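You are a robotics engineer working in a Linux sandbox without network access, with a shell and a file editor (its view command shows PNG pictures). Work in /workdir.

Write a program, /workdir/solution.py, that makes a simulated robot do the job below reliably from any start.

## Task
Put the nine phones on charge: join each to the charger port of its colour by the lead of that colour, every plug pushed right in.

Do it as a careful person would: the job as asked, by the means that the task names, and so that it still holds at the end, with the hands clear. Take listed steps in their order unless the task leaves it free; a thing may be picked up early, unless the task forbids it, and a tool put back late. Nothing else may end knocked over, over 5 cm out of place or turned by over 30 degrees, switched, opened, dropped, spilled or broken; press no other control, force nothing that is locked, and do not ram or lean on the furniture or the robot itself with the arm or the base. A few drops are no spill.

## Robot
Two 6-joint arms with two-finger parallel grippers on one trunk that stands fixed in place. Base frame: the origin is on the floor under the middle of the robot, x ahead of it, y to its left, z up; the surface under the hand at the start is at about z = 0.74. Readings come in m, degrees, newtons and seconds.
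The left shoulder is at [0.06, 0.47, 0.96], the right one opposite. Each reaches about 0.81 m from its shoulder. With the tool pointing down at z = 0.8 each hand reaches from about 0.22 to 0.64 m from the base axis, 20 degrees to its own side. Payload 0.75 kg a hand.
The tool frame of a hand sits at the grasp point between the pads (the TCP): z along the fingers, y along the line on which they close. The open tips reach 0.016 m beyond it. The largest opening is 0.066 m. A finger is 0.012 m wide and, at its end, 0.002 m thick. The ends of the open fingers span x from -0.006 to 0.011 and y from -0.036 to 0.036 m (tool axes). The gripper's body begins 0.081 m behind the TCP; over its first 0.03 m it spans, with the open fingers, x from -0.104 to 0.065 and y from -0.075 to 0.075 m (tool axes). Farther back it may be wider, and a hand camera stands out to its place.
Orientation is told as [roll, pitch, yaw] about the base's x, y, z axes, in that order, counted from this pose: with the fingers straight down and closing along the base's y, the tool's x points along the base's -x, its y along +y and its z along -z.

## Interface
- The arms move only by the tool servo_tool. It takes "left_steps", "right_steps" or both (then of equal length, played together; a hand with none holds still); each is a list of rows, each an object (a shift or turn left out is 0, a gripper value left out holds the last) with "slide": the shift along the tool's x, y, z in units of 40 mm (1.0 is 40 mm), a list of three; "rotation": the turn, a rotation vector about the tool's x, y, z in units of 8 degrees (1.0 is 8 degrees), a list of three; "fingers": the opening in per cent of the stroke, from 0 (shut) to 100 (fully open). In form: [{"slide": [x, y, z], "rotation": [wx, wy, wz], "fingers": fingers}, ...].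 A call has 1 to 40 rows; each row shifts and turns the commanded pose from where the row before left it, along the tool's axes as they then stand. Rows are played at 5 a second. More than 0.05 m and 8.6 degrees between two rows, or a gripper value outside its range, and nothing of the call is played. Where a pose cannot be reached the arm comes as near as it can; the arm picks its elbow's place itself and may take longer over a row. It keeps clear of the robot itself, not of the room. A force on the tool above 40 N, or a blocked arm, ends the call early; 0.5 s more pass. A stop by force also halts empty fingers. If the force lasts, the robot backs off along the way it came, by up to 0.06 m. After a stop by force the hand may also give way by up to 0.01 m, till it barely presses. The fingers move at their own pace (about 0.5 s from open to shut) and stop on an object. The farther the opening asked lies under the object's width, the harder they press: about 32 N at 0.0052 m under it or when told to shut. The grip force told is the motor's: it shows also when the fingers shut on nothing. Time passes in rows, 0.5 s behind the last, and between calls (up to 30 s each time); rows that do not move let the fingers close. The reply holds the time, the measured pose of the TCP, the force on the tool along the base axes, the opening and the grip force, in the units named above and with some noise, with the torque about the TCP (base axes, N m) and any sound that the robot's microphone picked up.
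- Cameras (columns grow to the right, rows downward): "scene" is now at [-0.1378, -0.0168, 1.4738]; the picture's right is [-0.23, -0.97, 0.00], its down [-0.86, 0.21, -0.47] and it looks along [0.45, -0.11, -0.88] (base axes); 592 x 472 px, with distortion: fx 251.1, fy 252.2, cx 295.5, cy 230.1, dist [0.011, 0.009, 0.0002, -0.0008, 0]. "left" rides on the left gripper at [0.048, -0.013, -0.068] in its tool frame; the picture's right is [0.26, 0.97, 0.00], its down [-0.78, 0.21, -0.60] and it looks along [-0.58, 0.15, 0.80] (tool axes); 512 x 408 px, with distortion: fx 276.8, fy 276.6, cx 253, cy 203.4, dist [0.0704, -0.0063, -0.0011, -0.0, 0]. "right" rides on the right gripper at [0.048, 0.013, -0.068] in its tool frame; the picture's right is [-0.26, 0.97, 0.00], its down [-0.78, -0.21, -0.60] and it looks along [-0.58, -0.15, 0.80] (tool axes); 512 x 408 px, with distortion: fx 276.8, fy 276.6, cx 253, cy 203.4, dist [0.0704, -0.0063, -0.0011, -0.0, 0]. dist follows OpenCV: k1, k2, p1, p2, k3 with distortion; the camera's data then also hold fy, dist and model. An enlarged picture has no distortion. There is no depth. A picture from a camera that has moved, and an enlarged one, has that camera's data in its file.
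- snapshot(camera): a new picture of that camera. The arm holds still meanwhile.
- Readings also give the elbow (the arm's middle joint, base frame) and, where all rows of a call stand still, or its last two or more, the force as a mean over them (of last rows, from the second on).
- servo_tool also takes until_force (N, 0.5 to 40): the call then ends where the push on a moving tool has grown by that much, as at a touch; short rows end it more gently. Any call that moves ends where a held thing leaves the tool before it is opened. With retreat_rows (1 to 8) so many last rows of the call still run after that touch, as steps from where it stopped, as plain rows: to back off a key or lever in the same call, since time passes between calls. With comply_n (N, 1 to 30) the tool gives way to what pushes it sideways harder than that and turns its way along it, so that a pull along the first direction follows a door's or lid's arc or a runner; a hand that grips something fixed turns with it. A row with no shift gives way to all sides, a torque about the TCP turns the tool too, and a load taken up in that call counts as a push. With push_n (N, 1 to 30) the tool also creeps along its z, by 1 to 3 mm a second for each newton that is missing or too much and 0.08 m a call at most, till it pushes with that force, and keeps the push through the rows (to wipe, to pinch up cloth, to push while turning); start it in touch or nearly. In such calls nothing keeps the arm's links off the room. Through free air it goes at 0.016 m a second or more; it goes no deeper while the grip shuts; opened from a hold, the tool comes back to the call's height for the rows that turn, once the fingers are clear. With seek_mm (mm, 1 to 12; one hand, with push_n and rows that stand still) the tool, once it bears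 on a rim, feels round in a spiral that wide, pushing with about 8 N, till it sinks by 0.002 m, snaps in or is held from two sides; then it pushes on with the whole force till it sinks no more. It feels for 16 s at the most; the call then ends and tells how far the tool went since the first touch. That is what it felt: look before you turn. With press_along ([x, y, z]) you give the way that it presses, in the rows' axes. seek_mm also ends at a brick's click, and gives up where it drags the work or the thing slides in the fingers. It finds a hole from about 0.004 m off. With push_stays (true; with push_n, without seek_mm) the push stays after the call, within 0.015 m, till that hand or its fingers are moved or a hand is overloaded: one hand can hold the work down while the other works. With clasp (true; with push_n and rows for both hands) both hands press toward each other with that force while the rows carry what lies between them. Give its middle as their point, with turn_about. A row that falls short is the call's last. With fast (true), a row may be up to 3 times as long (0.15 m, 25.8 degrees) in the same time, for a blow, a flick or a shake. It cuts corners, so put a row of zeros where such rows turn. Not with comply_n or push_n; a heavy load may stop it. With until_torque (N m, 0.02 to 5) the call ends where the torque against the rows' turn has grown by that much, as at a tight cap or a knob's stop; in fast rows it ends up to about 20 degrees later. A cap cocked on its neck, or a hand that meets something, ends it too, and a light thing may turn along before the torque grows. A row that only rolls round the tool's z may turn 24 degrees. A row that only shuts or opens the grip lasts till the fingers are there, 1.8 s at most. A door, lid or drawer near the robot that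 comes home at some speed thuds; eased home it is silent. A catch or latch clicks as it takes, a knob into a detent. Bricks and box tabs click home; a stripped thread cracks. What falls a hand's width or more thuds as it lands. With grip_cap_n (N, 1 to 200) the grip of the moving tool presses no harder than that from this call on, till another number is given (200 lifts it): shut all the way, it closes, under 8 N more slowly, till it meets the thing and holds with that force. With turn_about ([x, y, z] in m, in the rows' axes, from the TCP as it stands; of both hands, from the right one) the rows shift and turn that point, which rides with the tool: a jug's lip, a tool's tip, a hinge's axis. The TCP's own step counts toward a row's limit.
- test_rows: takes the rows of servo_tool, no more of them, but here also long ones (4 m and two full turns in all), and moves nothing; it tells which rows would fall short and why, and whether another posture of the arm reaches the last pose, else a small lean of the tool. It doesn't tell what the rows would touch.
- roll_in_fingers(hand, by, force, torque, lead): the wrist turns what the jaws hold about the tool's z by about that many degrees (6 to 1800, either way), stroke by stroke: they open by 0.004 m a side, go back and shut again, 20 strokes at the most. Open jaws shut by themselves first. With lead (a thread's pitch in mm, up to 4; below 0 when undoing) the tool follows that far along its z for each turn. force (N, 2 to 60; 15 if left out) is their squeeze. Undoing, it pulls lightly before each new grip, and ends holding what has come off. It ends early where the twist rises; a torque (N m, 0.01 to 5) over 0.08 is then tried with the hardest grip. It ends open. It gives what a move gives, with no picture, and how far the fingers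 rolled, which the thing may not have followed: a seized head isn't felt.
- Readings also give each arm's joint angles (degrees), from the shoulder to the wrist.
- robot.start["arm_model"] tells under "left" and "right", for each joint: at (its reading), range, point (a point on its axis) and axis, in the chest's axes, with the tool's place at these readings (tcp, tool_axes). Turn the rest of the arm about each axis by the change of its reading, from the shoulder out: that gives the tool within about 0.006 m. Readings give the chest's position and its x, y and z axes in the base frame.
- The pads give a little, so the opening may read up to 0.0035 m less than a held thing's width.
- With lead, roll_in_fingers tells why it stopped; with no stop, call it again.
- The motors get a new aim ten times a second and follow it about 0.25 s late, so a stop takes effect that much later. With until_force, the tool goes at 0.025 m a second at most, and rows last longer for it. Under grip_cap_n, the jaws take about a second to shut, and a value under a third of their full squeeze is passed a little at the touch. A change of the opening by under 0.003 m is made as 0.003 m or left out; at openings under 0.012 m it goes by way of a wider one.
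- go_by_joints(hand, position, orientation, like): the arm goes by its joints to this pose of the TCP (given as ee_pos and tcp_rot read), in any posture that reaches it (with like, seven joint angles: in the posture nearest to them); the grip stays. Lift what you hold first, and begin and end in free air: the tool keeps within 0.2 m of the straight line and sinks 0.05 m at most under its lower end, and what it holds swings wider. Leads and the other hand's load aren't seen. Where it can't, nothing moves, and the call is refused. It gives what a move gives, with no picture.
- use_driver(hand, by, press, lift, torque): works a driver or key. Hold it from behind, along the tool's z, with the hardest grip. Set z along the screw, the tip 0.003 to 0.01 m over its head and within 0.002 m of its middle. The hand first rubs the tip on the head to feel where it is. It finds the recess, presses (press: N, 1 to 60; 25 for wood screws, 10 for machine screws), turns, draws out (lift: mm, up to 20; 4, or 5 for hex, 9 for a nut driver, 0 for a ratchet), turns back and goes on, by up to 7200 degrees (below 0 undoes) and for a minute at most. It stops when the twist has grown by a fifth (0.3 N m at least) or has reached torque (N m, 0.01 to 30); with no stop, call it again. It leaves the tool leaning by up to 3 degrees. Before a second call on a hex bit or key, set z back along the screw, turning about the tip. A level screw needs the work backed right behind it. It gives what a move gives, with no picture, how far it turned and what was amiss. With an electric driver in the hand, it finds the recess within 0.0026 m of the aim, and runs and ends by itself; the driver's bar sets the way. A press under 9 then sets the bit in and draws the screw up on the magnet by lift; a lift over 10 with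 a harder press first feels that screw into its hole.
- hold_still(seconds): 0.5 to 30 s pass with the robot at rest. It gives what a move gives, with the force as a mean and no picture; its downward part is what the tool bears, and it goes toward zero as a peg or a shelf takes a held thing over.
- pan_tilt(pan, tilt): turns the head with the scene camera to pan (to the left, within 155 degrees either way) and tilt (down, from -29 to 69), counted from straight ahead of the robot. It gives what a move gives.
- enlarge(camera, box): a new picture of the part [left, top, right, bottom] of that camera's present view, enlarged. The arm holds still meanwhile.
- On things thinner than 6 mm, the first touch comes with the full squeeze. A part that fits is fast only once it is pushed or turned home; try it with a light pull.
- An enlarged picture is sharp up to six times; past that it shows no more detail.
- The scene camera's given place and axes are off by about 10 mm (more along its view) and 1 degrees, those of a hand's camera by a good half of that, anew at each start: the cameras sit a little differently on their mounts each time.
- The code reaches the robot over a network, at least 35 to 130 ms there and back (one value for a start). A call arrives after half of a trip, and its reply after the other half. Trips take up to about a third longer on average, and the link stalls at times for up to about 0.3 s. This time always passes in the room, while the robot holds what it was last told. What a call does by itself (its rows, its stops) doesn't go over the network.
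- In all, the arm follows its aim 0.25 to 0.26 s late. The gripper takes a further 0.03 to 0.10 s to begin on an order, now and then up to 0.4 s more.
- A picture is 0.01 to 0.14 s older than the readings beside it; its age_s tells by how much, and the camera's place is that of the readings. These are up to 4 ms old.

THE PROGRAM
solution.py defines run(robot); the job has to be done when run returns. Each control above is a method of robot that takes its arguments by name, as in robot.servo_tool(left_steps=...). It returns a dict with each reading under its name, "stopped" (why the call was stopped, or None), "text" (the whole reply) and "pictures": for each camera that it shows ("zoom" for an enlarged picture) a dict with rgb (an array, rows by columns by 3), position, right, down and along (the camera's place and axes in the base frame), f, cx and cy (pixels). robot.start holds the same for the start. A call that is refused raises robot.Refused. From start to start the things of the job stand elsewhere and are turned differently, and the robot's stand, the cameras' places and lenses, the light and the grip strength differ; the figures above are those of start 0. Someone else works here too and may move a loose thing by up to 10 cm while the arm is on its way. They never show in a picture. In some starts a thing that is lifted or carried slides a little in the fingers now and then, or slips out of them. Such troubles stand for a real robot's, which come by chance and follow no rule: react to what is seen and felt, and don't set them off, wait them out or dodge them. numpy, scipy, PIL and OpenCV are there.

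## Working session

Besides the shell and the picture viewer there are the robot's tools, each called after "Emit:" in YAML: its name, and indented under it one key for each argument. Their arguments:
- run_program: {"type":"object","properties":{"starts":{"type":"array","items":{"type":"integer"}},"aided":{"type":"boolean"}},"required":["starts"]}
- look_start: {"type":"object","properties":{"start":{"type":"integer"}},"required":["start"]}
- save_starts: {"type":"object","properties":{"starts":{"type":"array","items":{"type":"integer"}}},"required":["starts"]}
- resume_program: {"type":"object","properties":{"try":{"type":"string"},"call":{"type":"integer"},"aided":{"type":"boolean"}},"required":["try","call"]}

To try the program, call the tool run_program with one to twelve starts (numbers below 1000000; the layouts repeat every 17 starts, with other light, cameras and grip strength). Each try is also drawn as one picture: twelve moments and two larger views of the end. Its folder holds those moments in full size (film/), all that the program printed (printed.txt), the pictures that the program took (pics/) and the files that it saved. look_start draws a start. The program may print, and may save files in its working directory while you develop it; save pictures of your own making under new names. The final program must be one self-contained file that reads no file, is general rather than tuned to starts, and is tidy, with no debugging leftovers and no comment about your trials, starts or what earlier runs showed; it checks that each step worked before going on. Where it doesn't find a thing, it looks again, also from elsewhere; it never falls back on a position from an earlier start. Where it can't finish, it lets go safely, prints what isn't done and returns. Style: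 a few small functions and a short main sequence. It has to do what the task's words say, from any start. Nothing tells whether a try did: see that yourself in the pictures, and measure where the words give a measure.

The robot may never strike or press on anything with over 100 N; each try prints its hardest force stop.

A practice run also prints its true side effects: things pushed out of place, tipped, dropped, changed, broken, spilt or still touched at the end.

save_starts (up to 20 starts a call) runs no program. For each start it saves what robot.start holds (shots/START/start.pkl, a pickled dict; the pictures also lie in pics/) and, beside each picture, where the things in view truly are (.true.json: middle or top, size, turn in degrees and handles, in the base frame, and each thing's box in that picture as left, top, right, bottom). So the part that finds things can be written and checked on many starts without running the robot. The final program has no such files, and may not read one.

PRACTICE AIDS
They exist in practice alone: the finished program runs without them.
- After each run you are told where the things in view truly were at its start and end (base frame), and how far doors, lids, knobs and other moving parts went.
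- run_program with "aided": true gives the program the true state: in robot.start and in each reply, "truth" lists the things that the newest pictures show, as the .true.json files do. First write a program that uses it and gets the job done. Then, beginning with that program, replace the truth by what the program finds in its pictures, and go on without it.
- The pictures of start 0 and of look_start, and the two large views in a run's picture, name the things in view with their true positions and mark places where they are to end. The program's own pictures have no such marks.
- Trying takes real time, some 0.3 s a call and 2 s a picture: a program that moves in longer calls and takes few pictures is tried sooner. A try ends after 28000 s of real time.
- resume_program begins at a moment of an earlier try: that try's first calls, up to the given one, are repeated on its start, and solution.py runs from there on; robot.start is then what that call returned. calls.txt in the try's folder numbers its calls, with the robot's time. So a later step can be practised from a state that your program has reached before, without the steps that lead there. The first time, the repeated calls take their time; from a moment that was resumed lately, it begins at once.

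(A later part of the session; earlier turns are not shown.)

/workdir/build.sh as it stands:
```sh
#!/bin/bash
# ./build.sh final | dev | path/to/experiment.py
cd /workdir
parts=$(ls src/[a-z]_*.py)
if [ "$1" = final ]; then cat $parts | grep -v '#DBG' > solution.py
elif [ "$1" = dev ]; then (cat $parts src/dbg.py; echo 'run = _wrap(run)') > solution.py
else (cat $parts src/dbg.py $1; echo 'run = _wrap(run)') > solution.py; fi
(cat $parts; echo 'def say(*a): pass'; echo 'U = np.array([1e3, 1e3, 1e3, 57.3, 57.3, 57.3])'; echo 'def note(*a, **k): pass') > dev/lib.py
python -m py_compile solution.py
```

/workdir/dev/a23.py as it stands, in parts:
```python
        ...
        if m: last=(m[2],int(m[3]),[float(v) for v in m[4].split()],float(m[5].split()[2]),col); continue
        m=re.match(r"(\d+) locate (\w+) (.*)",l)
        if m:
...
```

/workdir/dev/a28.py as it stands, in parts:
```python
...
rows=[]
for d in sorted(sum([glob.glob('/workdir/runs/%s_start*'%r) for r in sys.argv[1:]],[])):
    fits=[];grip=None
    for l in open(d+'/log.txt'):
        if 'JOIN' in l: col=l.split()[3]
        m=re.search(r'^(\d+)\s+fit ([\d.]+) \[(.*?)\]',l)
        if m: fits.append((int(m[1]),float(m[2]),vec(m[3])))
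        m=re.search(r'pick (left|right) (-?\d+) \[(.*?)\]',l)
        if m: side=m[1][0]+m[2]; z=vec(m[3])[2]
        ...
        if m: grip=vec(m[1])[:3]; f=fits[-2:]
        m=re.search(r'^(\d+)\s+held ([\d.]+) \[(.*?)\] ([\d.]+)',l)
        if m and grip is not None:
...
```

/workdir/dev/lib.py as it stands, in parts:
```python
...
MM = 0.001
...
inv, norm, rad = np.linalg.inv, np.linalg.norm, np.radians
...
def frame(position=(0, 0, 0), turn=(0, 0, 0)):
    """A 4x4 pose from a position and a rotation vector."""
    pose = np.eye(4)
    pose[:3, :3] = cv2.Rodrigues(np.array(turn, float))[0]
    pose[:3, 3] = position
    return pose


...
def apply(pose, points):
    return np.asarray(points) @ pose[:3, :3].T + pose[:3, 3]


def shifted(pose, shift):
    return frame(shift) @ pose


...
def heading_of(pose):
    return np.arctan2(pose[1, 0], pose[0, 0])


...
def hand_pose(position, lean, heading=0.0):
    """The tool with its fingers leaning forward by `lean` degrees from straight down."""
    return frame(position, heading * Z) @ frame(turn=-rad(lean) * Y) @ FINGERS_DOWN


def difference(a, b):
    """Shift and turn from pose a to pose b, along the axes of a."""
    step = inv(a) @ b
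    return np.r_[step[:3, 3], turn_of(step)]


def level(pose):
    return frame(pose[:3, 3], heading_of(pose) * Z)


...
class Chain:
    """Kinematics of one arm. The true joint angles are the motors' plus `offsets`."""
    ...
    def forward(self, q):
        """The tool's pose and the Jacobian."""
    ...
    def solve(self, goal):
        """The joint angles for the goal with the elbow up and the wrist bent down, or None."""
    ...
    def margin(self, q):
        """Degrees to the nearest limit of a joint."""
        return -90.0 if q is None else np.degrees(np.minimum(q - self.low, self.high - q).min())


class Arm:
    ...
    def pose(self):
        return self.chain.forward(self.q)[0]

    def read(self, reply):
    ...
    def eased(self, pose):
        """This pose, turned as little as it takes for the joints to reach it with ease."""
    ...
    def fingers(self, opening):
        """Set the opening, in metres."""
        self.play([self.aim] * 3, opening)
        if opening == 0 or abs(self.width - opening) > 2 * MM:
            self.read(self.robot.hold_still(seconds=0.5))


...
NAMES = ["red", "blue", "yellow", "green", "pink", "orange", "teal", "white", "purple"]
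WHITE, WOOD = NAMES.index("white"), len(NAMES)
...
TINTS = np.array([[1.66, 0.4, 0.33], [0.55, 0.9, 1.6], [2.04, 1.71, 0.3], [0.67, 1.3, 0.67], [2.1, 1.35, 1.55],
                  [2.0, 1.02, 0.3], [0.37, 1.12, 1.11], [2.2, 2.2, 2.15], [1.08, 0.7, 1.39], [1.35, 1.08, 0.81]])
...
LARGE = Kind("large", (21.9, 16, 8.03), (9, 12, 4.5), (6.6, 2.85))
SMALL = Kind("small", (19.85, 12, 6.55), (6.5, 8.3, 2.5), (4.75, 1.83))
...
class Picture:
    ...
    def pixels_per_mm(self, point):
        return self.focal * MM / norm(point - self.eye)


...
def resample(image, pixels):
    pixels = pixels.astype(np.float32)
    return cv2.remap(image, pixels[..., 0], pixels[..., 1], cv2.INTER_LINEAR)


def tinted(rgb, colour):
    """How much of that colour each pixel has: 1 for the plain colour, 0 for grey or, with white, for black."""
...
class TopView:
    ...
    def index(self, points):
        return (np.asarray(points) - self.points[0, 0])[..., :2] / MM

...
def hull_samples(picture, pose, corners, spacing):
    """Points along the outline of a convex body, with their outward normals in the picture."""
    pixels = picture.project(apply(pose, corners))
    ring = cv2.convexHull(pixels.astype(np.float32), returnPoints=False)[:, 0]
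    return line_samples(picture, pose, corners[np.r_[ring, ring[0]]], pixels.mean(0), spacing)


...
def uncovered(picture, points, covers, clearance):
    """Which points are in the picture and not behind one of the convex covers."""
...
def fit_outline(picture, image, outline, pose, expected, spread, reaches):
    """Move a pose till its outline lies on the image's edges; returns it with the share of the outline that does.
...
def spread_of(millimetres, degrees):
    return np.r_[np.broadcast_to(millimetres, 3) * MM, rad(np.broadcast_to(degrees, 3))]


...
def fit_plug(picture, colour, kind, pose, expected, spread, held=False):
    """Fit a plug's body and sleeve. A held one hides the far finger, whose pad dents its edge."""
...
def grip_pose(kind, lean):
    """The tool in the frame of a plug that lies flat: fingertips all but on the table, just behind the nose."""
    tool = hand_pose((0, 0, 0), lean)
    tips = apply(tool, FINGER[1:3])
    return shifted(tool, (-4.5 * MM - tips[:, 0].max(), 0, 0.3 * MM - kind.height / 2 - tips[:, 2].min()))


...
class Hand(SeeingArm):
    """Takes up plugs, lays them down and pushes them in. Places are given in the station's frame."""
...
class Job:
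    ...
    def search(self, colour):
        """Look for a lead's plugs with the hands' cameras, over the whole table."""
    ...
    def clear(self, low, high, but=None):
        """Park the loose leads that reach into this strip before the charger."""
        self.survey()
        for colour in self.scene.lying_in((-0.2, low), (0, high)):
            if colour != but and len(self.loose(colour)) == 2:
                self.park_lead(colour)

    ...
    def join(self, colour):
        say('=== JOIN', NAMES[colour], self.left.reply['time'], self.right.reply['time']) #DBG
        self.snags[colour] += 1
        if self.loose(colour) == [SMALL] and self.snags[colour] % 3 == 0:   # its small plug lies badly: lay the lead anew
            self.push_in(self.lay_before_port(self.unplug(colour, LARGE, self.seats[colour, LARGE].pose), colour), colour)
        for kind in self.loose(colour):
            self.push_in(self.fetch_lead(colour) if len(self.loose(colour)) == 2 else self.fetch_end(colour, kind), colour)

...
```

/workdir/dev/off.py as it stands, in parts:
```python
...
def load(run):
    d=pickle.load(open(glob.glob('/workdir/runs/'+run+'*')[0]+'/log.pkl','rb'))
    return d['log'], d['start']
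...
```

View /workdir/tmp/a.png

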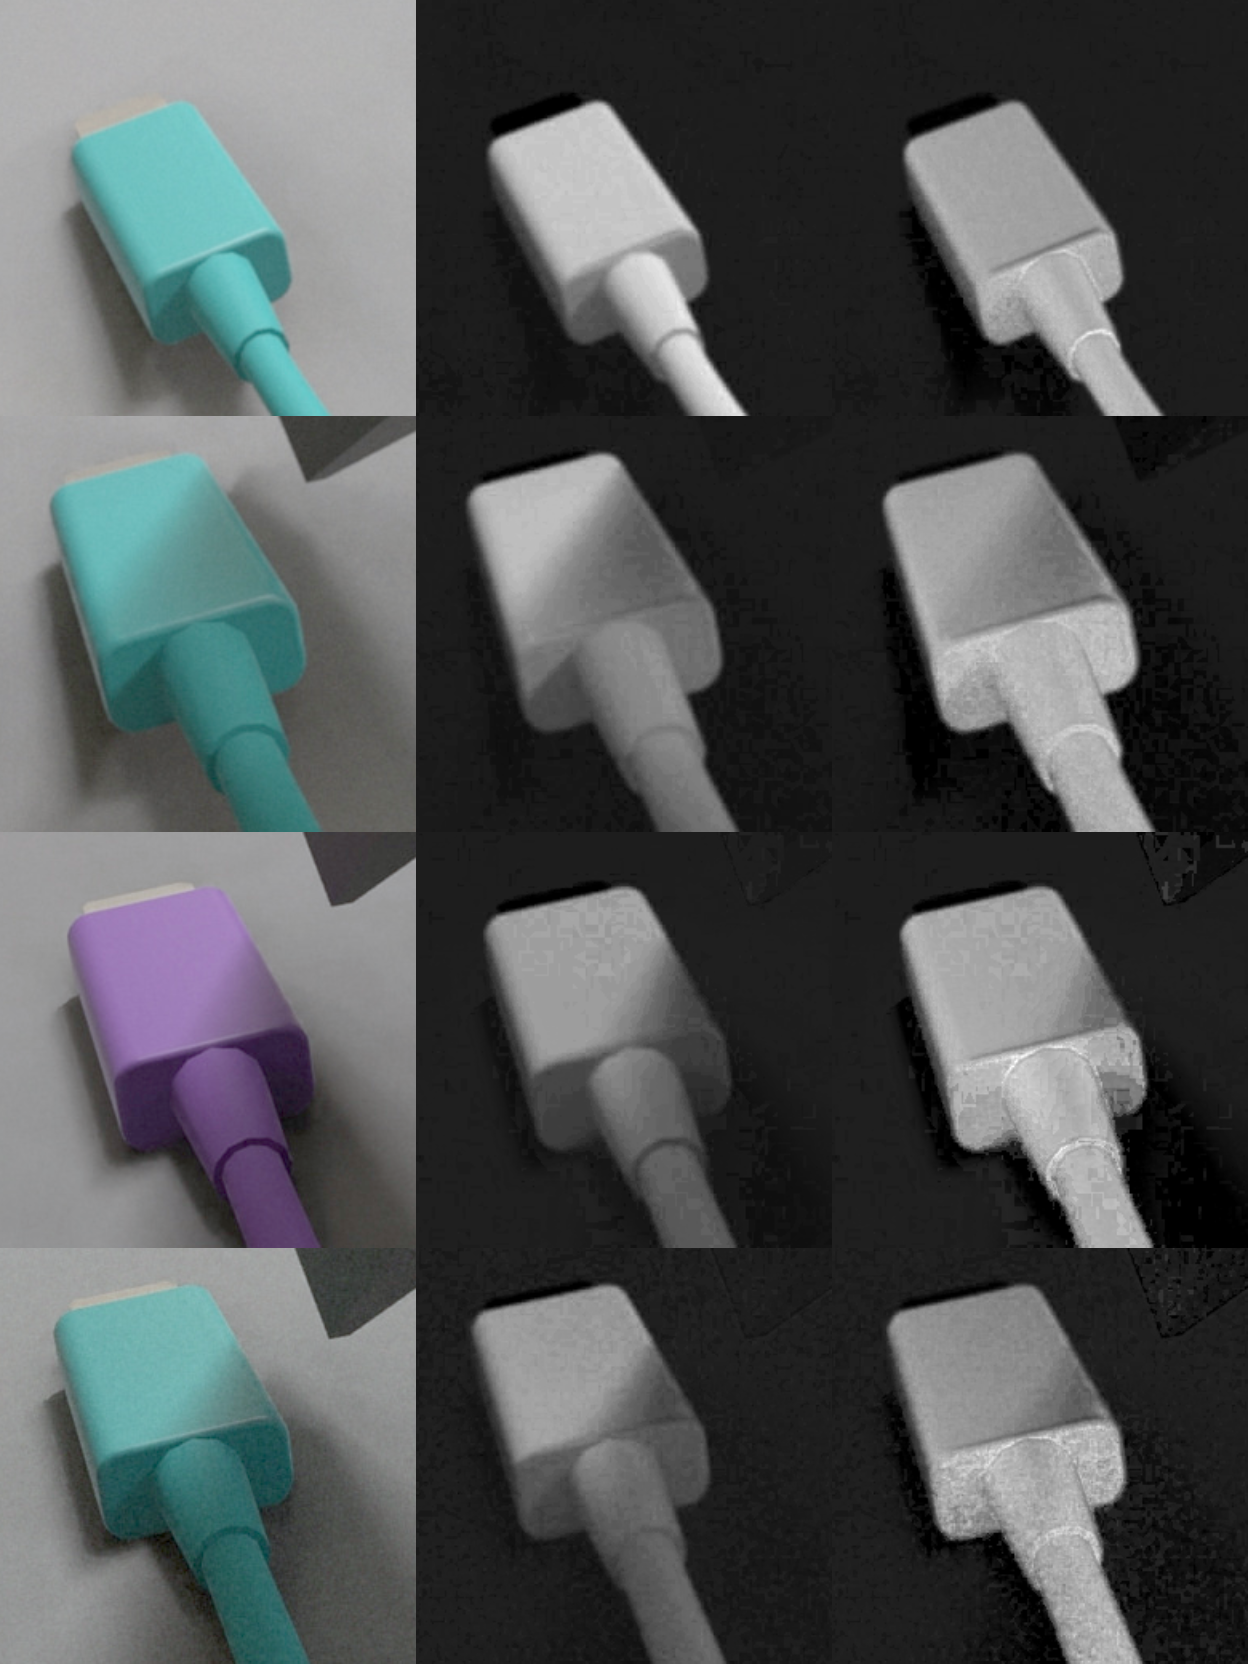

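```bash
cd /workdir/dev; cat > mkfits.py <<'EOF'
"""collect (near picture, held picture, tool at closing) triples from logs -> tmp/fits.pkl"""
import re
from off import *
out=[]
for d in sorted(sum([glob.glob('/workdir/runs/%s_start*'%r) for r in sys.argv[1:]],[])):
    try: log,start=load(d.split('/')[-1])
    except Exception as e: continue
    cams={e['call']:e for e in log if e['tag']=='cam'}; plays={e['call']:e for e in log if e['tag']=='play'}
    fits=[];grip=None
    for l in open(d+'/log.txt'):
        m=re.search(r'locate (\w+)',l)
        if m: col=NAMES.index(m[1])
        m=re.search(r'^(\d+)\s+fit ',l)
        if m: fits.append(int(m[1]))
        m=re.search(r'pick (left|right) (-?\d+)',l)
        if m: side,lean,first=m[1],int(m[2]),fits[-1]
        m=re.search(r'^(\d+)\s+at grip',l)
        if m: grip=int(m[1]); near=fits[-1]
        m=re.search(r'^(\d+)\s+held ([\d.]+) \[(.*?)\] ([\d.]+)',l)
        if m and grip is not None and near-first<4:
            ch=Chain(start,side); c=cams[near]
            close=c['tool']@inv(ch.forward(c['q'])[0])@ch.forward(plays[grip+1]['q'])[0]
            P=[]
            for k in (first,near,int(m[1])):
                e=[e for e in log if e['tag']=='pic' and e['call']==k][0]; P.append((e['pic'],cams[k]))
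            out.append(dict(name='%s:%d'%(d[-12:],near),col=col,large=float(m[4])>.013,lean=lean,side=side,close=close,pics=P)); grip=None
print(len(out)); pickle.dump(out,open('/workdir/tmp/fits.pkl','wb'))
EOF
python mkfits.py 024 025 026 027 028
cat > a30.py <<'EOF'
from off import *
D=pickle.load(open('/workdir/tmp/fits.pkl','rb'))
def P(x):
    s=dict(x[0]); s['rgb']=cv2.imdecode(s['rgb'],1)[:,:,::-1]; p=Picture(s,x[1]['pose'],x[1]['grey']); p.tool=x[1]['tool']; p.fingers=x[1]['fingers']; return p
def held_fit(p,col,kind,expected):
    best=expected,0
    for x, z, pitch in ((0, 0, 0), (0, -3, 0), (0, 3, 0), (0, 0, 15), (0, 0, -15), (-4, 0, 0), (4, 0, 0), (0, -3, -25), (0, -3, 25)):
        begin = expected @ frame(kind.middle + (x * MM, 0, z * MM), rad(pitch) * Y) @ frame(-kind.middle)
        best=max(best,fit_plug(p,col,kind,begin,begin,spread_of((4, 0.5, 4), (1, 10, 1)),held=True),key=lambda f:f[1])
        if best[1]>.8: break
    return best
def measure(p,col,kind,plug,spread):
    best=plug,0
    for far in (0,-.05,.05):
        begin=shifted(plug,far*(plug[:3,3]-p.eye)); best=max(best,fit_plug(p,col,kind,begin,begin,spread),key=lambda f:f[1])
        if best[1]>.8: break
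    return best
def test(sel=lambda d:True,verbose=False):
    R=[]
    for d in D:
        if not sel(d): continue
        kind=LARGE if d['large'] else SMALL; far,near,held=map(P,d['pics']); g=grip_pose(kind,d['lean'])
        guess=shifted(near.tool,-.012*Z)@inv(g)
        a,sa=measure(far,d['col'],kind,level(guess)@frame((.002,.001,.001)),spread_of(10,(5,5,10)))
        b,sb=measure(near,d['col'],kind,a,spread_of(3,2))
        h,sh=held_fit(held,d['col'],kind,held.tool@inv(g))
        truth=d['close']@inv(held.tool)@h
        r=np.r_[(difference(truth,a)*U)[[0,2]],(difference(truth,b)*U)[[0,2,4]],sa,sb,sh]; R.append(r)
        if verbose and (verbose>1 or np.abs(r[2:4]).max()>2.5 or min(sa,sb,sh)<.7): print(d['name'],NAMES[d['col']],kind.name,d['side'],r)
    R=np.array(R); print(len(R),'mean',R.mean(0),'sd',R.std(0),'min',R.min(0)[5:])
if __name__=='__main__': test(verbose=True)
EOF
cd ..; ./build.sh dev; cd dev; time python a30.py
```

```text
119
/024_start38:222 blue large left [ 12.58 -11.01   1.06  -0.94   0.87   0.37   0.99   1.  ]
/024_start38:519 pink small left [  7.23 -12.75  13.23 -18.37  -1.07   0.34   0.36   0.92]
/024_start38:559 orange large left [ 9.82 -9.34  3.96 -4.97  2.48  0.36  0.29  1.  ]
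/024_start38:597 orange small right [ 0.67 -3.79 -0.07 -3.29 -0.28  0.95  0.84  1.  ]
/024_start38:688 teal small right [ 0.64 -4.75 -1.22 -3.01 -0.27  0.93  0.87  0.92]
/024_start38:730 white large right [-2.56 -0.26 -1.32 -1.16  1.1   0.96  0.98  0.56]
/024_start38:766 white small right [ 1.57 -3.66  5.45 -5.64 -2.43  0.36  0.36  0.62]
/024_start38:1007 yellow small left [-4.25 -0.85 -4.27 -0.74 -0.17  0.83  0.83  0.96]
/024_start42:184 red small left [ 3.53 -9.5   4.73 -8.86  1.28  0.3   0.31  0.95]
/024_start42:454 blue small right [-0.68 -7.15 -0.94 -7.53 -2.34  0.32  0.25  0.96]
/024_start42:519 yellow large left [ -0.33 -16.59  -0.61 -16.18   0.54   0.41   0.32   0.97]
/024_start42:557 yellow small right [-3.08 -0.58  2.84 -1.97 -1.72  0.35  0.39  1.  ]
/024_start42:693 pink large right [-11.37   9.23  -7.58   4.43  -6.19   0.34   0.33   1.  ]
/024_start42:731 pink small right [-3.29  2.66 -4.53  1.92  6.65  0.41  0.43  1.  ]
/024_start42:807 orange small right [ 1.39 -2.81  0.3  -2.52  1.86  0.97  0.96  1.  ]
/024_start42:909 teal small right [ 0.32 -3.29 -4.41  0.45 -2.44  0.33  0.33  0.76]
/024_start42:950 white large right [-0.79 -0.56 -1.43 -1.09  5.55  1.    0.98  0.6 ]
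/024_start42:989 white small right [ 4.15 -1.9  -1.37 -0.88  3.56  0.65  0.69  0.83]
/024_start42:1065 purple small right [-4.57  3.95 -1.54 -0.38 -3.14  0.38  0.37  1.  ]
/024_start54:362 yellow small left [-2.64 -2.82 -2.57 -1.94 -0.03  1.    0.99  1.  ]
/028_start50:160 red large left [-4.71 -2.18 -1.87 -3.75 -1.    0.3   0.22  1.  ]
/028_start50:926 white large right [-4.72  4.47 -2.11  0.99 -7.09  0.37  0.36  0.76]
/028_start50:964 white small right [-16.21  15.52 -11.43  14.29   2.8    0.33   0.29   0.53]
/028_start53:595 orange large left [12.59 -4.82 12.92 -6.21  5.93  0.32  0.28  1.  ]
/028_start53:787 white large right [-11.63   4.67 -13.96  10.59   0.15   0.37   0.36   0.54]
/028_start53:829 white small right [-1.08 -1.46 -1.18 -1.81  9.63  0.96  0.97  0.47]
/028_start54:173 red small left [-1.52 -3.53 -1.66 -2.54 -0.61  1.    0.99  0.98]
/028_start54:290 blue small left [-0.28 -4.17 -0.71 -3.33 -1.    0.96  0.99  0.88]
/028_start54:525 green large left [ 2.21 -2.61  5.5  -3.33  1.44  0.43  0.36  0.98]
/028_start54:576 green small left [ -8.68   3.46 -11.29   4.07  -0.57   0.33   0.3    0.84]
/028_start54:648 pink large left [ 4.48 -6.12 -0.   -0.92  0.65  0.38  0.96  0.97]
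/028_start54:865 teal small right [ 9.71 -9.32  2.5  -2.78 -5.07  0.67  0.56  0.87]
/028_start54:890 teal small right [ 6.28 -5.72  3.24 -2.58 -4.36  0.7   0.65  0.93]
/028_start54:929 white large right [-7.89  3.46 -4.38  1.02 -6.76  0.38  0.36  0.62]
/028_start54:968 white small right [-2.06 -2.59 -1.14 -2.87  0.56  0.92  0.97  0.57]
/028_start54:1078 purple small right [-8.33  1.83 -7.62  3.83  2.04  0.27  0.31  0.94]
/028_start63:602 pink small left [ 10.31 -15.9   14.55 -20.05  -0.97   0.23   0.25   0.75]
/028_start63:781 teal large left [-0.46 -0.13  0.47 -0.77 -0.67  0.32  0.31  1.  ]
/028_start63:1000 teal small right [ 2.22 -2.75  2.85 -2.24 -3.34  0.84  0.71  0.91]
/028_start63:1062 teal large right [ 0.79 -2.14 -0.2  -1.25  0.92  0.61  0.81  0.83]
/028_start63:1213 white large right [-0.42  0.38  0.08  0.54  1.73  0.99  0.96  0.53]
/028_start63:1252 white small right [ 1.82 -0.95  1.33 -0.79  9.6   0.96  0.97  0.47]
119 mean [-0.   -1.58 -0.42 -1.13  0.3   0.83  0.82  0.91] sd [3.8  3.74 3.44 3.72 2.45 0.25 0.25 0.13] min [0.23 0.22 0.47]
real	0m10.798s
user	0m10.839s
sys	0m0.123s
```

```bash
cd /workdir/dev; python - <<'EOF'
s=open('a30.py').read()
s=s.replace("""        guess=shifted(near.tool,-.012*Z)@inv(g)
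""","""        guess=near_guess(d,near,kind,g)
""").replace("def test(","""G={}
def near_guess(d,near,kind,g):
    if d['name'] not in G:
        guess=shifted(near.tool,-.012*Z)@inv(g)
        G[d['name']]=max((fit_plug(near,d['col'],kind,b,b,spread_of(10,4)) for b in [guess@frame((0,y*MM,z*MM)) for y in (-4,0,4) for z in (-4,0,4)]+[d['close']@inv(g)]),key=lambda f:f[1])[0]
    return G[d['name']]
import os
if os.path.exists('/workdir/tmp/G.pkl'): G=pickle.load(open('/workdir/tmp/G.pkl','rb'))
def test(""").replace("if __name__=='__main__': test(verbose=True)","if __name__=='__main__': test(verbose=True); pickle.dump(G,open('/workdir/tmp/G.pkl','wb'))")
open('a30.py','w').write(s)
EOF
time python a30.py
```

```text
/024_start38:597 orange small right [ 0.7  -3.81 -0.07 -3.28 -0.28  0.95  0.84  1.  ]
/024_start38:688 teal small right [ 6.4  -4.95 -0.82 -3.25 -0.12  0.51  0.83  0.92]
/024_start38:730 white large right [-2.52 -0.29 -1.32 -1.16  1.1   0.97  0.98  0.56]
/024_start38:766 white small right [-1.21 -1.09 -1.16 -1.45  0.36  0.94  0.93  0.62]
/024_start38:1007 yellow small left [-4.23 -0.86 -4.27 -0.74 -0.2   0.83  0.83  0.96]
/024_start42:807 orange small right [ 1.62 -3.02  0.38 -2.57  1.75  0.97  0.97  1.  ]
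/024_start42:909 teal small right [-1.92 -1.06 -2.63 -0.54  0.35  0.97  0.99  0.76]
/024_start42:950 white large right [-0.79 -0.56 -1.43 -1.09  5.55  1.    0.98  0.6 ]
/024_start54:362 yellow small left [-2.65 -2.81 -2.58 -1.94 -0.02  1.    0.99  1.  ]
/028_start50:964 white small right [-2.07  1.39 -2.73  0.63  3.7   0.96  0.93  0.53]
/028_start53:787 white large right [-0.37  0.97  0.42  0.3   0.85  0.99  0.98  0.54]
/028_start53:829 white small right [-1.05 -1.49 -1.18 -1.81  9.62  0.97  0.97  0.47]
/028_start54:173 red small left [-1.51 -3.54 -1.67 -2.54 -0.6   1.    0.99  0.98]
/028_start54:290 blue small left [-0.3  -4.15 -0.72 -3.33 -0.99  0.98  0.99  0.88]
/028_start54:865 teal small right [ 9.6  -9.25  2.45 -2.75 -4.94  0.67  0.53  0.87]
/028_start54:890 teal small right [ 5.81 -5.42  2.92 -2.4  -3.89  0.7   0.68  0.93]
/028_start54:929 white large right [-2.71 -1.77 -0.77 -2.    2.09  0.99  0.98  0.62]
/028_start54:968 white small right [ 3.31 -4.08 -1.12 -2.93  0.91  0.63  0.95  0.57]
/028_start54:1078 purple small right [ 1.6  -4.85 -0.73 -1.39  0.68  0.78  0.65  0.94]
/028_start63:1000 teal small right [ 2.17 -2.71  3.55 -2.57 -3.77  0.84  0.71  0.91]
/028_start63:1062 teal large right [ 0.68 -2.3  -0.06 -1.78  9.55  0.95  0.5   0.83]
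/028_start63:1213 white large right [-0.42  0.38  0.08  0.54  1.73  0.99  0.96  0.53]
/028_start63:1252 white small right [ 1.85 -0.98  1.33 -0.79  9.59  0.97  0.97  0.47]
/028_start63:1333 purple small right [ 3.74 -2.79  3.87 -2.4  -3.94  0.72  0.7   1.  ]
119 mean [ 0.19 -1.31 -0.47 -0.77  0.66  0.95  0.94  0.91] sd [1.76 1.55 1.11 1.   2.18 0.09 0.09 0.13] min [0.51 0.5  0.47]
real	0m26.668s
user	0m26.534s
sys	0m0.148s
```

```bash
cd /workdir/dev; cat > a31.py <<'EOF'
import a30, lib
from a30 import *
OPT={}
def find_edges(image, pixels, normals, reach):
    steps = np.linspace(-reach, reach, 21)
    lines = pixels[:, None] + steps[:, None] * normals[:, None]
    sideways = normals[:, None, ::-1] * [1.5, -1.5]
    smooth = cv2.GaussianBlur(image, (0, 0), max(0.8, reach / 10))
    slope = np.gradient(sum(resample(smooth, lines + k * sideways) for k in (-1, 0, 1)) / 3, axis=1)
    fall = norm(slope, axis=2) if slope.ndim == 3 else np.maximum(-slope, 0)
    peak = (fall * np.exp(-(steps / reach) ** 2)).argmax(1)
    top = fall[np.arange(len(fall)), peak]
    weight = np.maximum(fall - top[:, None] / 2, 1e-9) * (np.abs(np.arange(21) - peak[:, None]) <= 4)
    return weight @ steps / weight.sum(1), top
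lib.find_edges=find_edges
def fit_plug(picture, colour, kind, pose, expected, spread, held=False):
    covers = picture.fingers[:1] if held else picture.fingers
    def outline(pose):
        scale = picture.pixels_per_mm(pose[:3, 3])
        parts = []
        for part, other in ((kind.body, kind.sleeve), (kind.sleeve, kind.body)):
            points, normals = hull_samples(picture, pose, part, 0.6 * scale)
            keep = uncovered(picture, apply(pose, points), covers + [apply(pose, other)], 0.4 * scale)
            keep &= points[:, 0] > -kind.length - 7.5 * MM
            if held:
                keep &= (np.abs(points[:, 1]) < kind.width / 2 - 2 * MM) | (np.abs(points[:, 0] + 10 * MM) > 7 * MM)
            if OPT.get('side'):
                keep &= (np.abs(points[:, 1]) < kind.width / 2 - OPT['side'] * MM) | (points[:, 2] > kind.height/2-2*MM) | (points[:, 0] < 0.4*MM-kind.length)
            parts.append((points[keep], normals[keep]))
        return tuple(map(np.vstack, zip(*parts)))
    image=tinted(picture.rgb, colour)
    if colour==WHITE:
        if OPT.get('white'): image=np.log(picture.rgb+np.float32(OPT['white']))
    elif OPT.get('ratio'): image=image/(picture.rgb.mean(2)/np.float32(TINTS[colour].mean())+np.float32(OPT['ratio']))
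    return lib.fit_outline(picture, image, outline, pose, expected, spread, (3, 2, 1.2, 0.7, 0.4, 0.3))
a30.fit_plug=fit_plug
if __name__=='__main__':
  for o in ({},dict(side=1.8),dict(ratio=.5),dict(side=1.8,ratio=.5),dict(side=1.8,ratio=.2)):
    OPT.clear(); OPT.update(o); print(o); test(lambda d:d['col']!=WHITE,verbose='side' in o)
  for o in ({},dict(white=.3),dict(white=.3,side=1.8)):
    OPT.clear(); OPT.update(o); print(o); test(lambda d:d['col']==WHITE,verbose=2)
EOF
time python a31.py
```

```text
{}
107 mean [ 0.29 -1.39 -0.39 -0.78  0.36  0.95  0.93  0.95] sd [1.76 1.55 1.14 1.03 1.86 0.08 0.1  0.06] min [0.52 0.51 0.75]
{'side': 1.8}
/024_start38:597 orange small right [-0.26 -3.13 -0.01 -3.32 -0.27  0.99  0.99  1.  ]
/024_start38:688 teal small right [ 12.66 -10.98   6.36  -7.33  -0.63   0.44   0.69   0.92]
/024_start38:1007 yellow small left [-4.3  -0.85 -4.14 -0.81 -0.34  0.82  0.77  0.96]
/024_start42:632 green small right [-1.62  0.61 -2.01  0.34  0.35  0.63  0.71  0.87]
/024_start54:362 yellow small left [-2.63 -2.86 -2.63 -1.9  -0.04  1.    0.99  1.  ]
/028_start54:173 red small left [-1.65 -3.4  -1.6  -2.57 -0.73  1.    0.99  1.  ]
/028_start54:290 blue small left [-0.71 -3.82 -0.87 -3.25 -0.8   0.99  0.96  0.84]
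/028_start63:1062 teal large right [ 0.95 -2.51  0.08 -1.88  9.54  0.98  0.5   0.9 ]
107 mean [-0.14 -1.05 -0.44 -0.75  0.56  0.98  0.96  0.96] sd [1.63 1.46 1.06 1.08 1.65 0.07 0.07 0.05] min [0.44 0.5  0.75]
{'ratio': 0.5}
107 mean [-0.03 -1.21 -0.52 -0.71  0.38  0.95  0.9   0.9 ] sd [1.56 1.51 1.   0.97 1.81 0.06 0.09 0.07] min [0.63 0.51 0.71]
{'side': 1.8, 'ratio': 0.5}
/024_start38:597 orange small right [-0.26 -3.2   0.3  -3.53 -0.37  0.9   0.99  0.94]
/024_start38:648 teal large right [ 1.88  2.4   0.5  -0.42 -0.6   0.56  0.97  0.88]
/024_start38:688 teal small right [ 0.89 -4.96 -0.23 -3.57 -0.59  0.96  0.92  0.92]
/024_start38:1007 yellow small left [-4.43 -0.62 -4.22 -0.71 -0.11  0.81  0.77  0.94]
/024_start42:144 red large left [-0.24 -3.47 -0.51 -2.55  0.37  0.99  1.    0.93]
/024_start42:632 green small right [-0.61 -0.32 -2.65  0.61  0.69  0.66  0.73  0.85]
/024_start54:362 yellow small left [-3.19 -2.32 -2.93 -1.73  0.42  0.92  0.93  0.92]
/028_start50:886 teal small right [-0.18 -0.08 -0.41 -0.03  0.86  0.99  0.97  0.69]
/028_start54:173 red small left [-1.18 -3.83 -1.28 -2.74 -1.05  0.96  0.97  0.91]
/028_start54:290 blue small left [-1.25 -3.44 -1.32 -2.97 -0.65  0.98  0.97  0.82]
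/028_start63:1062 teal large right [ 0.09 -1.8   2.07 -3.45  9.81  0.96  0.51  0.82]
/028_start63:1099 teal large right [ 0.98  0.88  1.43 -2.05  1.59  0.64  0.82  0.72]
107 mean [-0.42 -0.81 -0.59 -0.67  0.55  0.95  0.95  0.9 ] sd [1.07 1.22 0.93 0.96 1.69 0.07 0.06 0.07] min [0.56 0.51 0.69]
{'side': 1.8, 'ratio': 0.2}
/024_start38:597 orange small right [ 0.06 -3.41  0.62 -3.71 -0.55  0.84  0.86  0.88]
/024_start38:648 teal large right [ 1.92  2.28  0.34 -0.36 -0.45  0.6   0.96  0.85]
/024_start38:688 teal small right [ 0.98 -4.92  0.18 -3.75 -0.95  0.91  0.87  0.87]
/024_start38:1007 yellow small left [-3.88 -0.9  -3.82 -0.87 -0.5   0.77  0.7   0.9 ]
/024_start42:144 red large left [-0.09 -3.61 -0.48 -2.57  0.32  0.96  0.99  0.91]
/024_start42:632 green small right [-0.49 -0.43 -2.66  0.59  0.7   0.66  0.77  0.81]
/024_start54:362 yellow small left [-2.94 -2.44 -2.83 -1.75 -0.01  0.89  0.89  0.89]
/028_start54:173 red small left [-1.08 -3.91 -1.19 -2.79 -1.16  0.96  0.97  0.89]
/028_start54:290 blue small left [-1.85 -3.04 -1.81 -2.71 -0.15  0.96  0.97  0.75]
/028_start63:481 green small left [-1.09 -1.27 -1.83 -0.14  0.51  0.95  0.94  0.69]
/028_start63:1062 teal large right [-0.56 -1.36  1.38 -3.01 10.46  0.93  0.56  0.81]
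/028_start63:1099 teal large right [ 1.02  0.89  1.52 -2.11  1.37  0.61  0.78  0.73]
107 mean [-0.49 -0.74 -0.61 -0.64  0.52  0.91  0.92  0.87] sd [1.11 1.33 0.93 0.98 1.8  0.07 0.07 0.07] min [0.6  0.56 0.69]
{}
/024_start38:730 white large right [-2.22 -0.45 -1.02 -1.3   0.87  0.97  0.98  0.55]
/024_start38:766 white small right [-1.22 -1.08 -1.15 -1.45  0.36  0.94  0.93  0.62]
/024_start42:950 white large right [-0.79 -0.56 -1.43 -1.09  5.55  1.    0.98  0.6 ]
/024_start42:989 white small right [-1.29 -0.09 -1.44 -0.73  0.59  0.96  0.97  0.83]
/028_start50:926 white large right [-0.78  0.59 -1.38  0.01  0.87  1.    0.98  0.76]
/028_start50:964 white small right [-2.07  1.39 -2.73  0.63  3.7   0.96  0.93  0.53]
/028_start53:787 white large right [-0.36  0.97  0.42  0.3   0.85  0.99  0.98  0.55]
/028_start53:829 white small right [-1.06 -1.48 -1.18 -1.81  9.63  0.95  0.96  0.47]
/028_start54:929 white large right [-2.72 -1.77 -0.78 -2.    2.09  0.99  0.98  0.62]
/028_start54:968 white small right [ 3.54 -4.23 -0.94 -3.03  0.87  0.64  0.95  0.57]
/028_start63:1213 white large right [-0.16  0.26  0.34  0.42  1.55  0.99  0.97  0.53]
/028_start63:1252 white small right [ 1.84 -0.98  1.33 -0.79  9.59  0.96  0.97  0.47]
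12 mean [-0.61 -0.62 -0.83 -0.9   3.04  0.95  0.96  0.59] sd [1.68 1.43 1.02 1.06 3.27 0.1  0.02 0.1 ] min [0.64 0.93 0.47]
{'white': 0.3}
/024_start38:730 white large right [-2.58 -0.21 -1.3  -1.18  1.14  0.98  0.98  0.74]
/024_start38:766 white small right [-1.55 -0.82 -1.37 -1.33  0.57  0.96  0.93  0.98]
/024_start42:950 white large right [-0.98 -0.4  -1.55 -1.02  5.79  1.    0.99  0.79]
/024_start42:989 white small right [-1.62  0.08 -1.73 -0.63  3.62  0.97  0.98  0.65]
/028_start50:926 white large right [-1.07  0.86 -1.44  0.05  0.97  0.99  0.95  0.82]
/028_start50:964 white small right [-1.77  1.28 -2.29  0.37  0.57  0.96  0.94  0.93]
/028_start53:787 white large right [-0.41  1.03  0.49  0.23  0.86  0.99  0.98  0.68]
/028_start53:829 white small right [-2.37 -0.37 -2.32 -0.85  0.83  0.96  0.97  0.9 ]
/028_start54:929 white large right [-2.98 -1.51 -0.88 -1.95  2.23  0.99  0.97  0.81]
/028_start54:968 white small right [-1.76 -2.75 -1.05 -2.89  0.67  0.97  0.96  0.93]
/028_start63:1213 white large right [-0.75  0.58 -0.11  0.62  2.18  0.99  0.94  0.68]
/028_start63:1252 white small right [-0.18  0.77 -0.61  0.76  1.57  0.98  0.96  0.68]
12 mean [-1.5  -0.12 -1.18 -0.65  1.75  0.98  0.96  0.8 ] sd [0.83 1.12 0.79 1.06 1.5  0.01 0.02 0.11] min [0.96 0.93 0.65]
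{'white': 0.3, 'side': 1.8}
/024_start38:730 white large right [-1.81 -0.79 -1.11 -1.28  0.96  0.96  0.99  0.78]
/024_start38:766 white small right [-1.38 -0.96 -1.3  -1.37  0.49  0.97  0.92  0.98]
/024_start42:950 white large right [-0.99 -0.39 -1.56 -1.01  5.81  1.    0.99  0.79]
/024_start42:989 white small right [-1.64  0.09 -1.64 -0.69  3.51  0.97  0.97  0.64]
/028_start50:926 white large right [-1.06  0.85 -1.43  0.04  0.95  0.99  0.95  0.81]
/028_start50:964 white small right [-1.6   1.14 -2.2   0.32  0.48  0.95  0.94  0.93]
/028_start53:787 white large right [0.32 0.47 0.65 0.14 0.57 0.99 0.99 0.72]
/028_start53:829 white small right [-2.36 -0.38 -2.14 -0.97  0.61  0.98  0.99  0.91]
/028_start54:929 white large right [-2.15 -2.2  -0.71 -2.05  1.96  0.98  0.98  0.88]
/028_start54:968 white small right [ 3.94 -4.64 -1.17 -2.86  1.02  0.62  0.97  0.92]
/028_start63:1213 white large right [-0.74  0.58  0.13  0.48  1.94  0.99  0.98  0.68]
/028_start63:1252 white small right [-0.5   0.93 -0.76  0.81  1.7   0.98  0.97  0.77]
12 mean [-0.83 -0.44 -1.1  -0.7   1.67  0.95  0.97  0.82] sd [1.6  1.56 0.81 1.06 1.51 0.1  0.02 0.1 ] min [0.62 0.92 0.64]
real	0m41.113s
user	0m40.648s
sys	0m0.605s
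```

```bash
cd /workdir/dev; cat > a32.py <<'EOF'
from a31 import *
def test2(spread,fars,sel=lambda d:True,thr=.8):
    rng=np.random.default_rng(0); R=[]
    for d in D:
        if not sel(d): continue
        kind=LARGE if d['large'] else SMALL; far=P(d['pics'][0]); g=G[d['name']]
        for k in range(3):
            e=rng.normal(size=6)*[1.2,1.2,0,0,0,.06]*[MM,MM,MM,1,1,1]; ray=g[:3,3]-far.eye
            plug=shifted(level(g)@frame(e[:3],e[3:]),ray/ray[2]*rng.normal(1.5,2)*MM); best=plug,0
            for f in fars:
                begin=shifted(plug,f*(plug[:3,3]-far.eye)); best=max(best,fit_plug(far,d['col'],kind,begin,begin,spread),key=lambda f:f[1])
                if best[1]>thr: break
            R.append(np.r_[(difference(g,best[0])*U)[:3],best[1]])
    R=np.array(R); print('bad>4mm',(norm(R[:,:3],axis=1)>4).sum(),'>7',(norm(R[:,:3],axis=1)>7).sum(),'share<.8',(R[:,3]<.8).sum(),'<.55',(R[:,3]<.55).sum(),len(R))
for o in (dict(side=1.8,white=.3),dict(side=1.8,white=.3,ratio=.5)):
    OPT.clear(); OPT.update(o)
    for sp,fars in ((10,(0,-.05,.05)),((10,10,3),(0,-.05,.05)),((10,10,1.5),(0,-.04,.04))):
        print(o,sp,end=' '); test2(spread_of(sp,(5,5,10)),fars)
EOF
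time python a32.py
```

```text
{'side': 1.8, 'white': 0.3} 10 bad>4mm 12 >7 1 share<.8 4 <.55 1 357
{'side': 1.8, 'white': 0.3} (10, 10, 3) bad>4mm 10 >7 1 share<.8 9 <.55 1 357
{'side': 1.8, 'white': 0.3} (10, 10, 1.5) bad>4mm 22 >7 2 share<.8 11 <.55 3 357
{'side': 1.8, 'white': 0.3, 'ratio': 0.5} 10 bad>4mm 8 >7 1 share<.8 5 <.55 0 357
{'side': 1.8, 'white': 0.3, 'ratio': 0.5} (10, 10, 3) bad>4mm 8 >7 0 share<.8 7 <.55 0 357
{'side': 1.8, 'white': 0.3, 'ratio': 0.5} (10, 10, 1.5) bad>4mm 23 >7 1 share<.8 9 <.55 0 357
real	0m35.565s
user	0m35.402s
sys	0m0.208s
```

```bash
cd /workdir/dev; cat > a33.py <<'EOF'
from off import *
start=pickle.load(open('/workdir/shots/0/start.pkl','rb'))
class R: pass
R.start=start
for side in ('left','right'):
  h=Hand(R,side)
  for lean in (10,20,30,40):
    print(side,'lean',lean)
    for x,z in ((.39,1.07),(.46,1.07),(.46,1.04),(.46,.95),(.44,.85),(.42,.78)):
        row=[]
        for y in np.arange(.25,-.13,-.04)*h.sign:
            p=hand_pose((x,y,z),lean); e=h.eased(p); plug=e@inv(grip_pose(LARGE,lean))
            row.append('%4d/%3d/%3d'%(h.chain.margin(h.chain.solve(p)),np.degrees(heading_of(plug)),np.degrees(np.arcsin(plug[2,0]))))
        print('  ',x,z,' '.join(row))
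  break
print(np.arange(.25,-.13,-.04))
EOF
python a33.py; cat > a34.py <<'EOF'
import sys,re,glob,numpy as np
vec=lambda s:np.array(s.split(),float)
out=[]
for d in sorted(sum([glob.glob('/workdir/runs/%s_start*'%r) for r in sys.argv[1:]],[])):
    cur=[]
    for l in open(d+'/log.txt'):
        m=re.search(r'held [\d.]+ \[(.*?)\] ([\d.]+)',l)
        if m: kind='L' if float(m[2])>.013 else 's'
        m=re.search(r'press (\d+) \[(.*?)\]',l)
        if m: cur.append(vec(m[2])[0])
        if 'MISSED' in l or ' IN ' in l: out.append((kind,'IN' if ' IN ' in l else 'm',np.round(np.array(cur[1:])-cur[0],1).tolist())); cur=[]
for k in 'Ls':
  for r in ('IN','m'): print(k,r,sorted([o[2] for o in out if o[:2]==(k,r) and len(o[2])>1],key=lambda g:g[1])[::1 if r=='IN' else -1][:22])
EOF
python a34.py 024 028
```

```text
left lean 10
   0.39 1.07   42/  0/  0   40/  0/  0   37/  0/  0   34/  0/  0   28/  0/  0    7/  0/  0  -90/-13/  6  -90/-27/ 16  -90/-37/ 24  -90/-43/ 31
   0.46 1.07   39/  0/  0   36/  0/  0   32/  0/  0   18/  0/  0  -90/ -7/  4  -90/-14/  9  -90/-23/ 16  -90/-32/ 25  -90/-38/ 31  -90/-49/ 41
   0.46 1.04   44/  0/  0   42/  0/  0   38/  0/  0   28/  0/  0   10/  0/  0  -90/-11/  7  -90/-19/ 14  -90/-28/ 22  -90/-33/ 27  -90/-44/ 37
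   0.46 0.95   54/  0/  0   50/  0/  0   45/  0/  0   39/  0/  0   33/  0/  0   17/  0/  0  -90/ -7/  5  -90/-16/ 12  -90/-24/ 20  -90/-34/ 30
   0.44 0.85   37/  0/  0   40/  0/  0   41/  0/  0   36/  0/  0   31/  0/  0   24/  0/  0   15/  0/  0  -90/ -8/  5  -90/-17/ 13  -90/-26/ 21
   0.42 0.78   25/  0/  0   28/  0/  0   32/  0/  0   31/  0/  0   27/  0/  0   21/  0/  0   14/  0/  0    2/ -4/  2  -90/-17/ 12  -90/-26/ 21
left lean 20
   0.39 1.07   52/  0/  0   50/  0/  0   47/  0/  0   44/  0/  0   39/  0/  0   24/  0/  0  -90/ -4/  1  -90/-18/  7  -90/-33/ 15  -90/-44/ 23
   0.46 1.07   51/  0/  0   48/  0/  0   44/  0/  0   33/  0/  0   18/  0/  0  -90/ -7/  3  -90/-19/  9  -90/-29/ 16  -90/-38/ 23  -90/-50/ 32
   0.46 1.04   56/  0/  0   53/  0/  0   50/  0/  0   40/  0/  0   28/  0/  0    7/  0/  0  -90/-11/  5  -90/-24/ 13  -90/-34/ 21  -90/-45/ 29
   0.46 0.95   44/  0/  0   47/  0/  0   49/  0/  0   44/  0/  0   38/  0/  0   30/  0/  0   11/  0/  0  -90/-12/  6  -90/-21/ 13  -90/-30/ 20
   0.44 0.85   26/  0/  0   30/  0/  0   34/  0/  0   38/  0/  0   34/  0/  0   28/  0/  0   21/  0/  0    9/  0/  0  -90/-13/  7  -90/-22/ 14
   0.42 0.78   15/  0/  0   19/  0/  0   23/  0/  0   28/  0/  0   29/  0/  0   24/  0/  0   17/  0/  0    8/  0/  0  -90/ -9/  4  -90/-23/ 13
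left lean 30
   0.39 1.07   55/  0/  0   58/  0/  0   55/  0/  0   52/  0/  0   48/  0/  0   35/  0/  0   17/  0/  0  -90/ -9/  2  -90/-24/  6  -90/-39/ 14
   0.46 1.07   54/  0/  0   57/  0/  0   54/  0/  0   45/  0/  0   33/  0/  0   16/  0/  0  -90/ -8/  2  -90/-21/  7  -90/-35/ 14  -90/-45/ 21
   0.46 1.04   49/  0/  0   52/  0/  0   55/  0/  0   51/  0/  0   40/  0/  0   25/  0/  0   -4/ -4/  1  -90/-16/  5  -90/-30/ 12  -90/-40/ 18
   0.46 0.95   34/  0/  0   37/  0/  0   41/  0/  0   45/  0/  0   41/  0/  0   35/  0/  0   26/  0/  0   -7/ -4/  1  -90/-17/  7  -90/-27/ 12
   0.44 0.85   18/  0/  0   22/  0/  0   27/  0/  0   31/  0/  0   36/  0/  0   30/  0/  0   24/  0/  0   15/  0/  0  -90/ -4/  1  -90/-18/  7
   0.42 0.78   11/  0/  0   15/  0/  0   19/  0/  0   24/  0/  0   29/  0/  0   25/  0/  0   19/  0/  0   11/  0/  0   -1/ -9/  2  -90/-23/  9
left lean 40
   0.39 1.07   48/  0/  0   51/  0/  0   54/  0/  0   57/  0/  0   55/  0/  0   45/  0/  0   30/  0/  0    5/  0/  0  -90/-19/  2  -90/-35/  6
   0.46 1.07   44/  0/  0   48/  0/  0   51/  0/  0   54/  0/  0   44/  0/  0   31/  0/  0   10/  0/  0  -90/-12/  1  -90/-26/  5  -90/-45/ 12
   0.46 1.04   39/  0/  0   43/  0/  0   47/  0/  0   51/  0/  0   47/  0/  0   37/  0/  0   20/  0/  0  -90/ -8/  1  -90/-22/  4  -90/-36/ 10
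   0.46 0.95   26/  0/  0   30/  0/  0   34/  0/  0   38/  0/  0   43/  0/  0   37/  0/  0   30/  0/  0   17/  0/  0  -90/ -8/  1  -90/-22/  6
   0.44 0.85   17/  0/  0   21/  0/  0   25/  0/  0   29/  0/  0   33/  0/  0   31/  0/  0   25/  0/  0   17/  0/  0    4/  0/  0  -90/-18/  4
   0.42 0.78   17/  0/  0   19/  0/  0   22/  0/  0   25/  0/  0   29/  0/  0   25/  0/  0   19/  0/  0   12/  0/  0    2/ -4/  0  -90/-19/  4
[ 0.25  0.21  0.17  0.13  0.09  0.05  0.01 -0.03 -0.07 -0.11]
L IN [[0.4, 0.8, 1.5, 3.2], [0.3, 1.6, 2.4, 6.3], [0.8, 1.9, 3.2, 7.4], [0.7, 1.9, 2.9, 3.4, 7.4], [1.4, 2.0, 3.0, 6.5], [0.7, 2.0, 2.9, 3.3, 7.7], [0.5, 2.1, 2.9, 7.2], [1.3, 2.1, 3.3, 4.0, 8.3], [0.4, 2.3, 4.1, 6.0, 9.0], [1.1, 2.3, 3.4, 7.9], [1.2, 2.3, 2.9, 7.0], [1.5, 2.4, 3.2, 7.5], [1.3, 2.4, 3.4, 7.3], [0.9, 2.4, 3.5, 7.8], [1.2, 2.4, 3.4, 7.4], [1.0, 2.4, 3.7, 8.0], [0.8, 2.5, 3.5, 7.5], [0.9, 2.5, 3.2, 7.8], [1.2, 2.6, 4.2, 7.9], [1.0, 2.6, 3.0, 4.1, 7.8], [1.2, 2.6, 3.4, 8.1], [1.5, 2.6, 3.4, 7.8]]
L m [[2.1, 2.8, 3.2, 3.4, 3.6, 6.5], [1.4, 1.8, 2.3, 2.6, 2.8, 3.4], [0.2, 0.4], [0.2, 0.3], [0.3, 0.3], [0.3, 0.3], [0.2, 0.3], [0.2, 0.3], [0.1, 0.3], [0.2, 0.3], [0.2, 0.2], [0.2, 0.2], [0.1, 0.2], [0.2, 0.2], [0.1, 0.2], [0.1, 0.2], [0.2, 0.2], [0.2, 0.2], [0.1, 0.2], [0.1, 0.2], [0.2, 0.2], [0.1, 0.2]]
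s IN [[0.4, 0.8, 2.9, 6.5], [0.8, 1.0, 3.2, 6.6], [0.8, 1.1, 1.3, 6.9], [1.0, 1.1, 3.3, 7.1], [0.8, 1.1, 2.7, 6.6], [0.2, 1.2, 3.1, 6.1], [0.9, 1.2, 2.2, 6.4], [0.7, 1.3, 2.5, 6.6], [0.5, 1.3, 2.7, 6.8], [1.1, 1.5, 2.7, 6.9], [0.5, 1.5, 2.9, 7.0], [0.6, 1.5, 2.4, 6.0], [0.8, 1.6, 2.6, 6.4], [0.1, 1.6, 2.7, 6.1], [1.7, 1.6, 2.0, 6.0], [0.5, 1.7, 2.9, 6.0], [0.7, 1.7, 2.5, 6.8], [1.2, 1.7, 2.4, 5.9], [1.1, 1.8, 2.3, 6.2], [1.1, 1.8, 2.9, 6.3], [0.6, 1.8, 2.6, 6.3], [0.6, 1.8, 3.1, 6.6]]
s m [[0.2, 0.8], [0.2, 0.7], [0.5, 0.7], [0.4, 0.6], [0.2, 0.6], [0.3, 0.6], [0.3, 0.5], [0.3, 0.5], [0.2, 0.5], [0.2, 0.5], [0.3, 0.4], [0.5, 0.4], [0.2, 0.4], [0.3, 0.4], [0.3, 0.4], [0.3, 0.4], [0.3, 0.4], [0.2, 0.3], [0.2, 0.3], [0.2, 0.3], [0.2, 0.3], [0.3, 0.3]]
```

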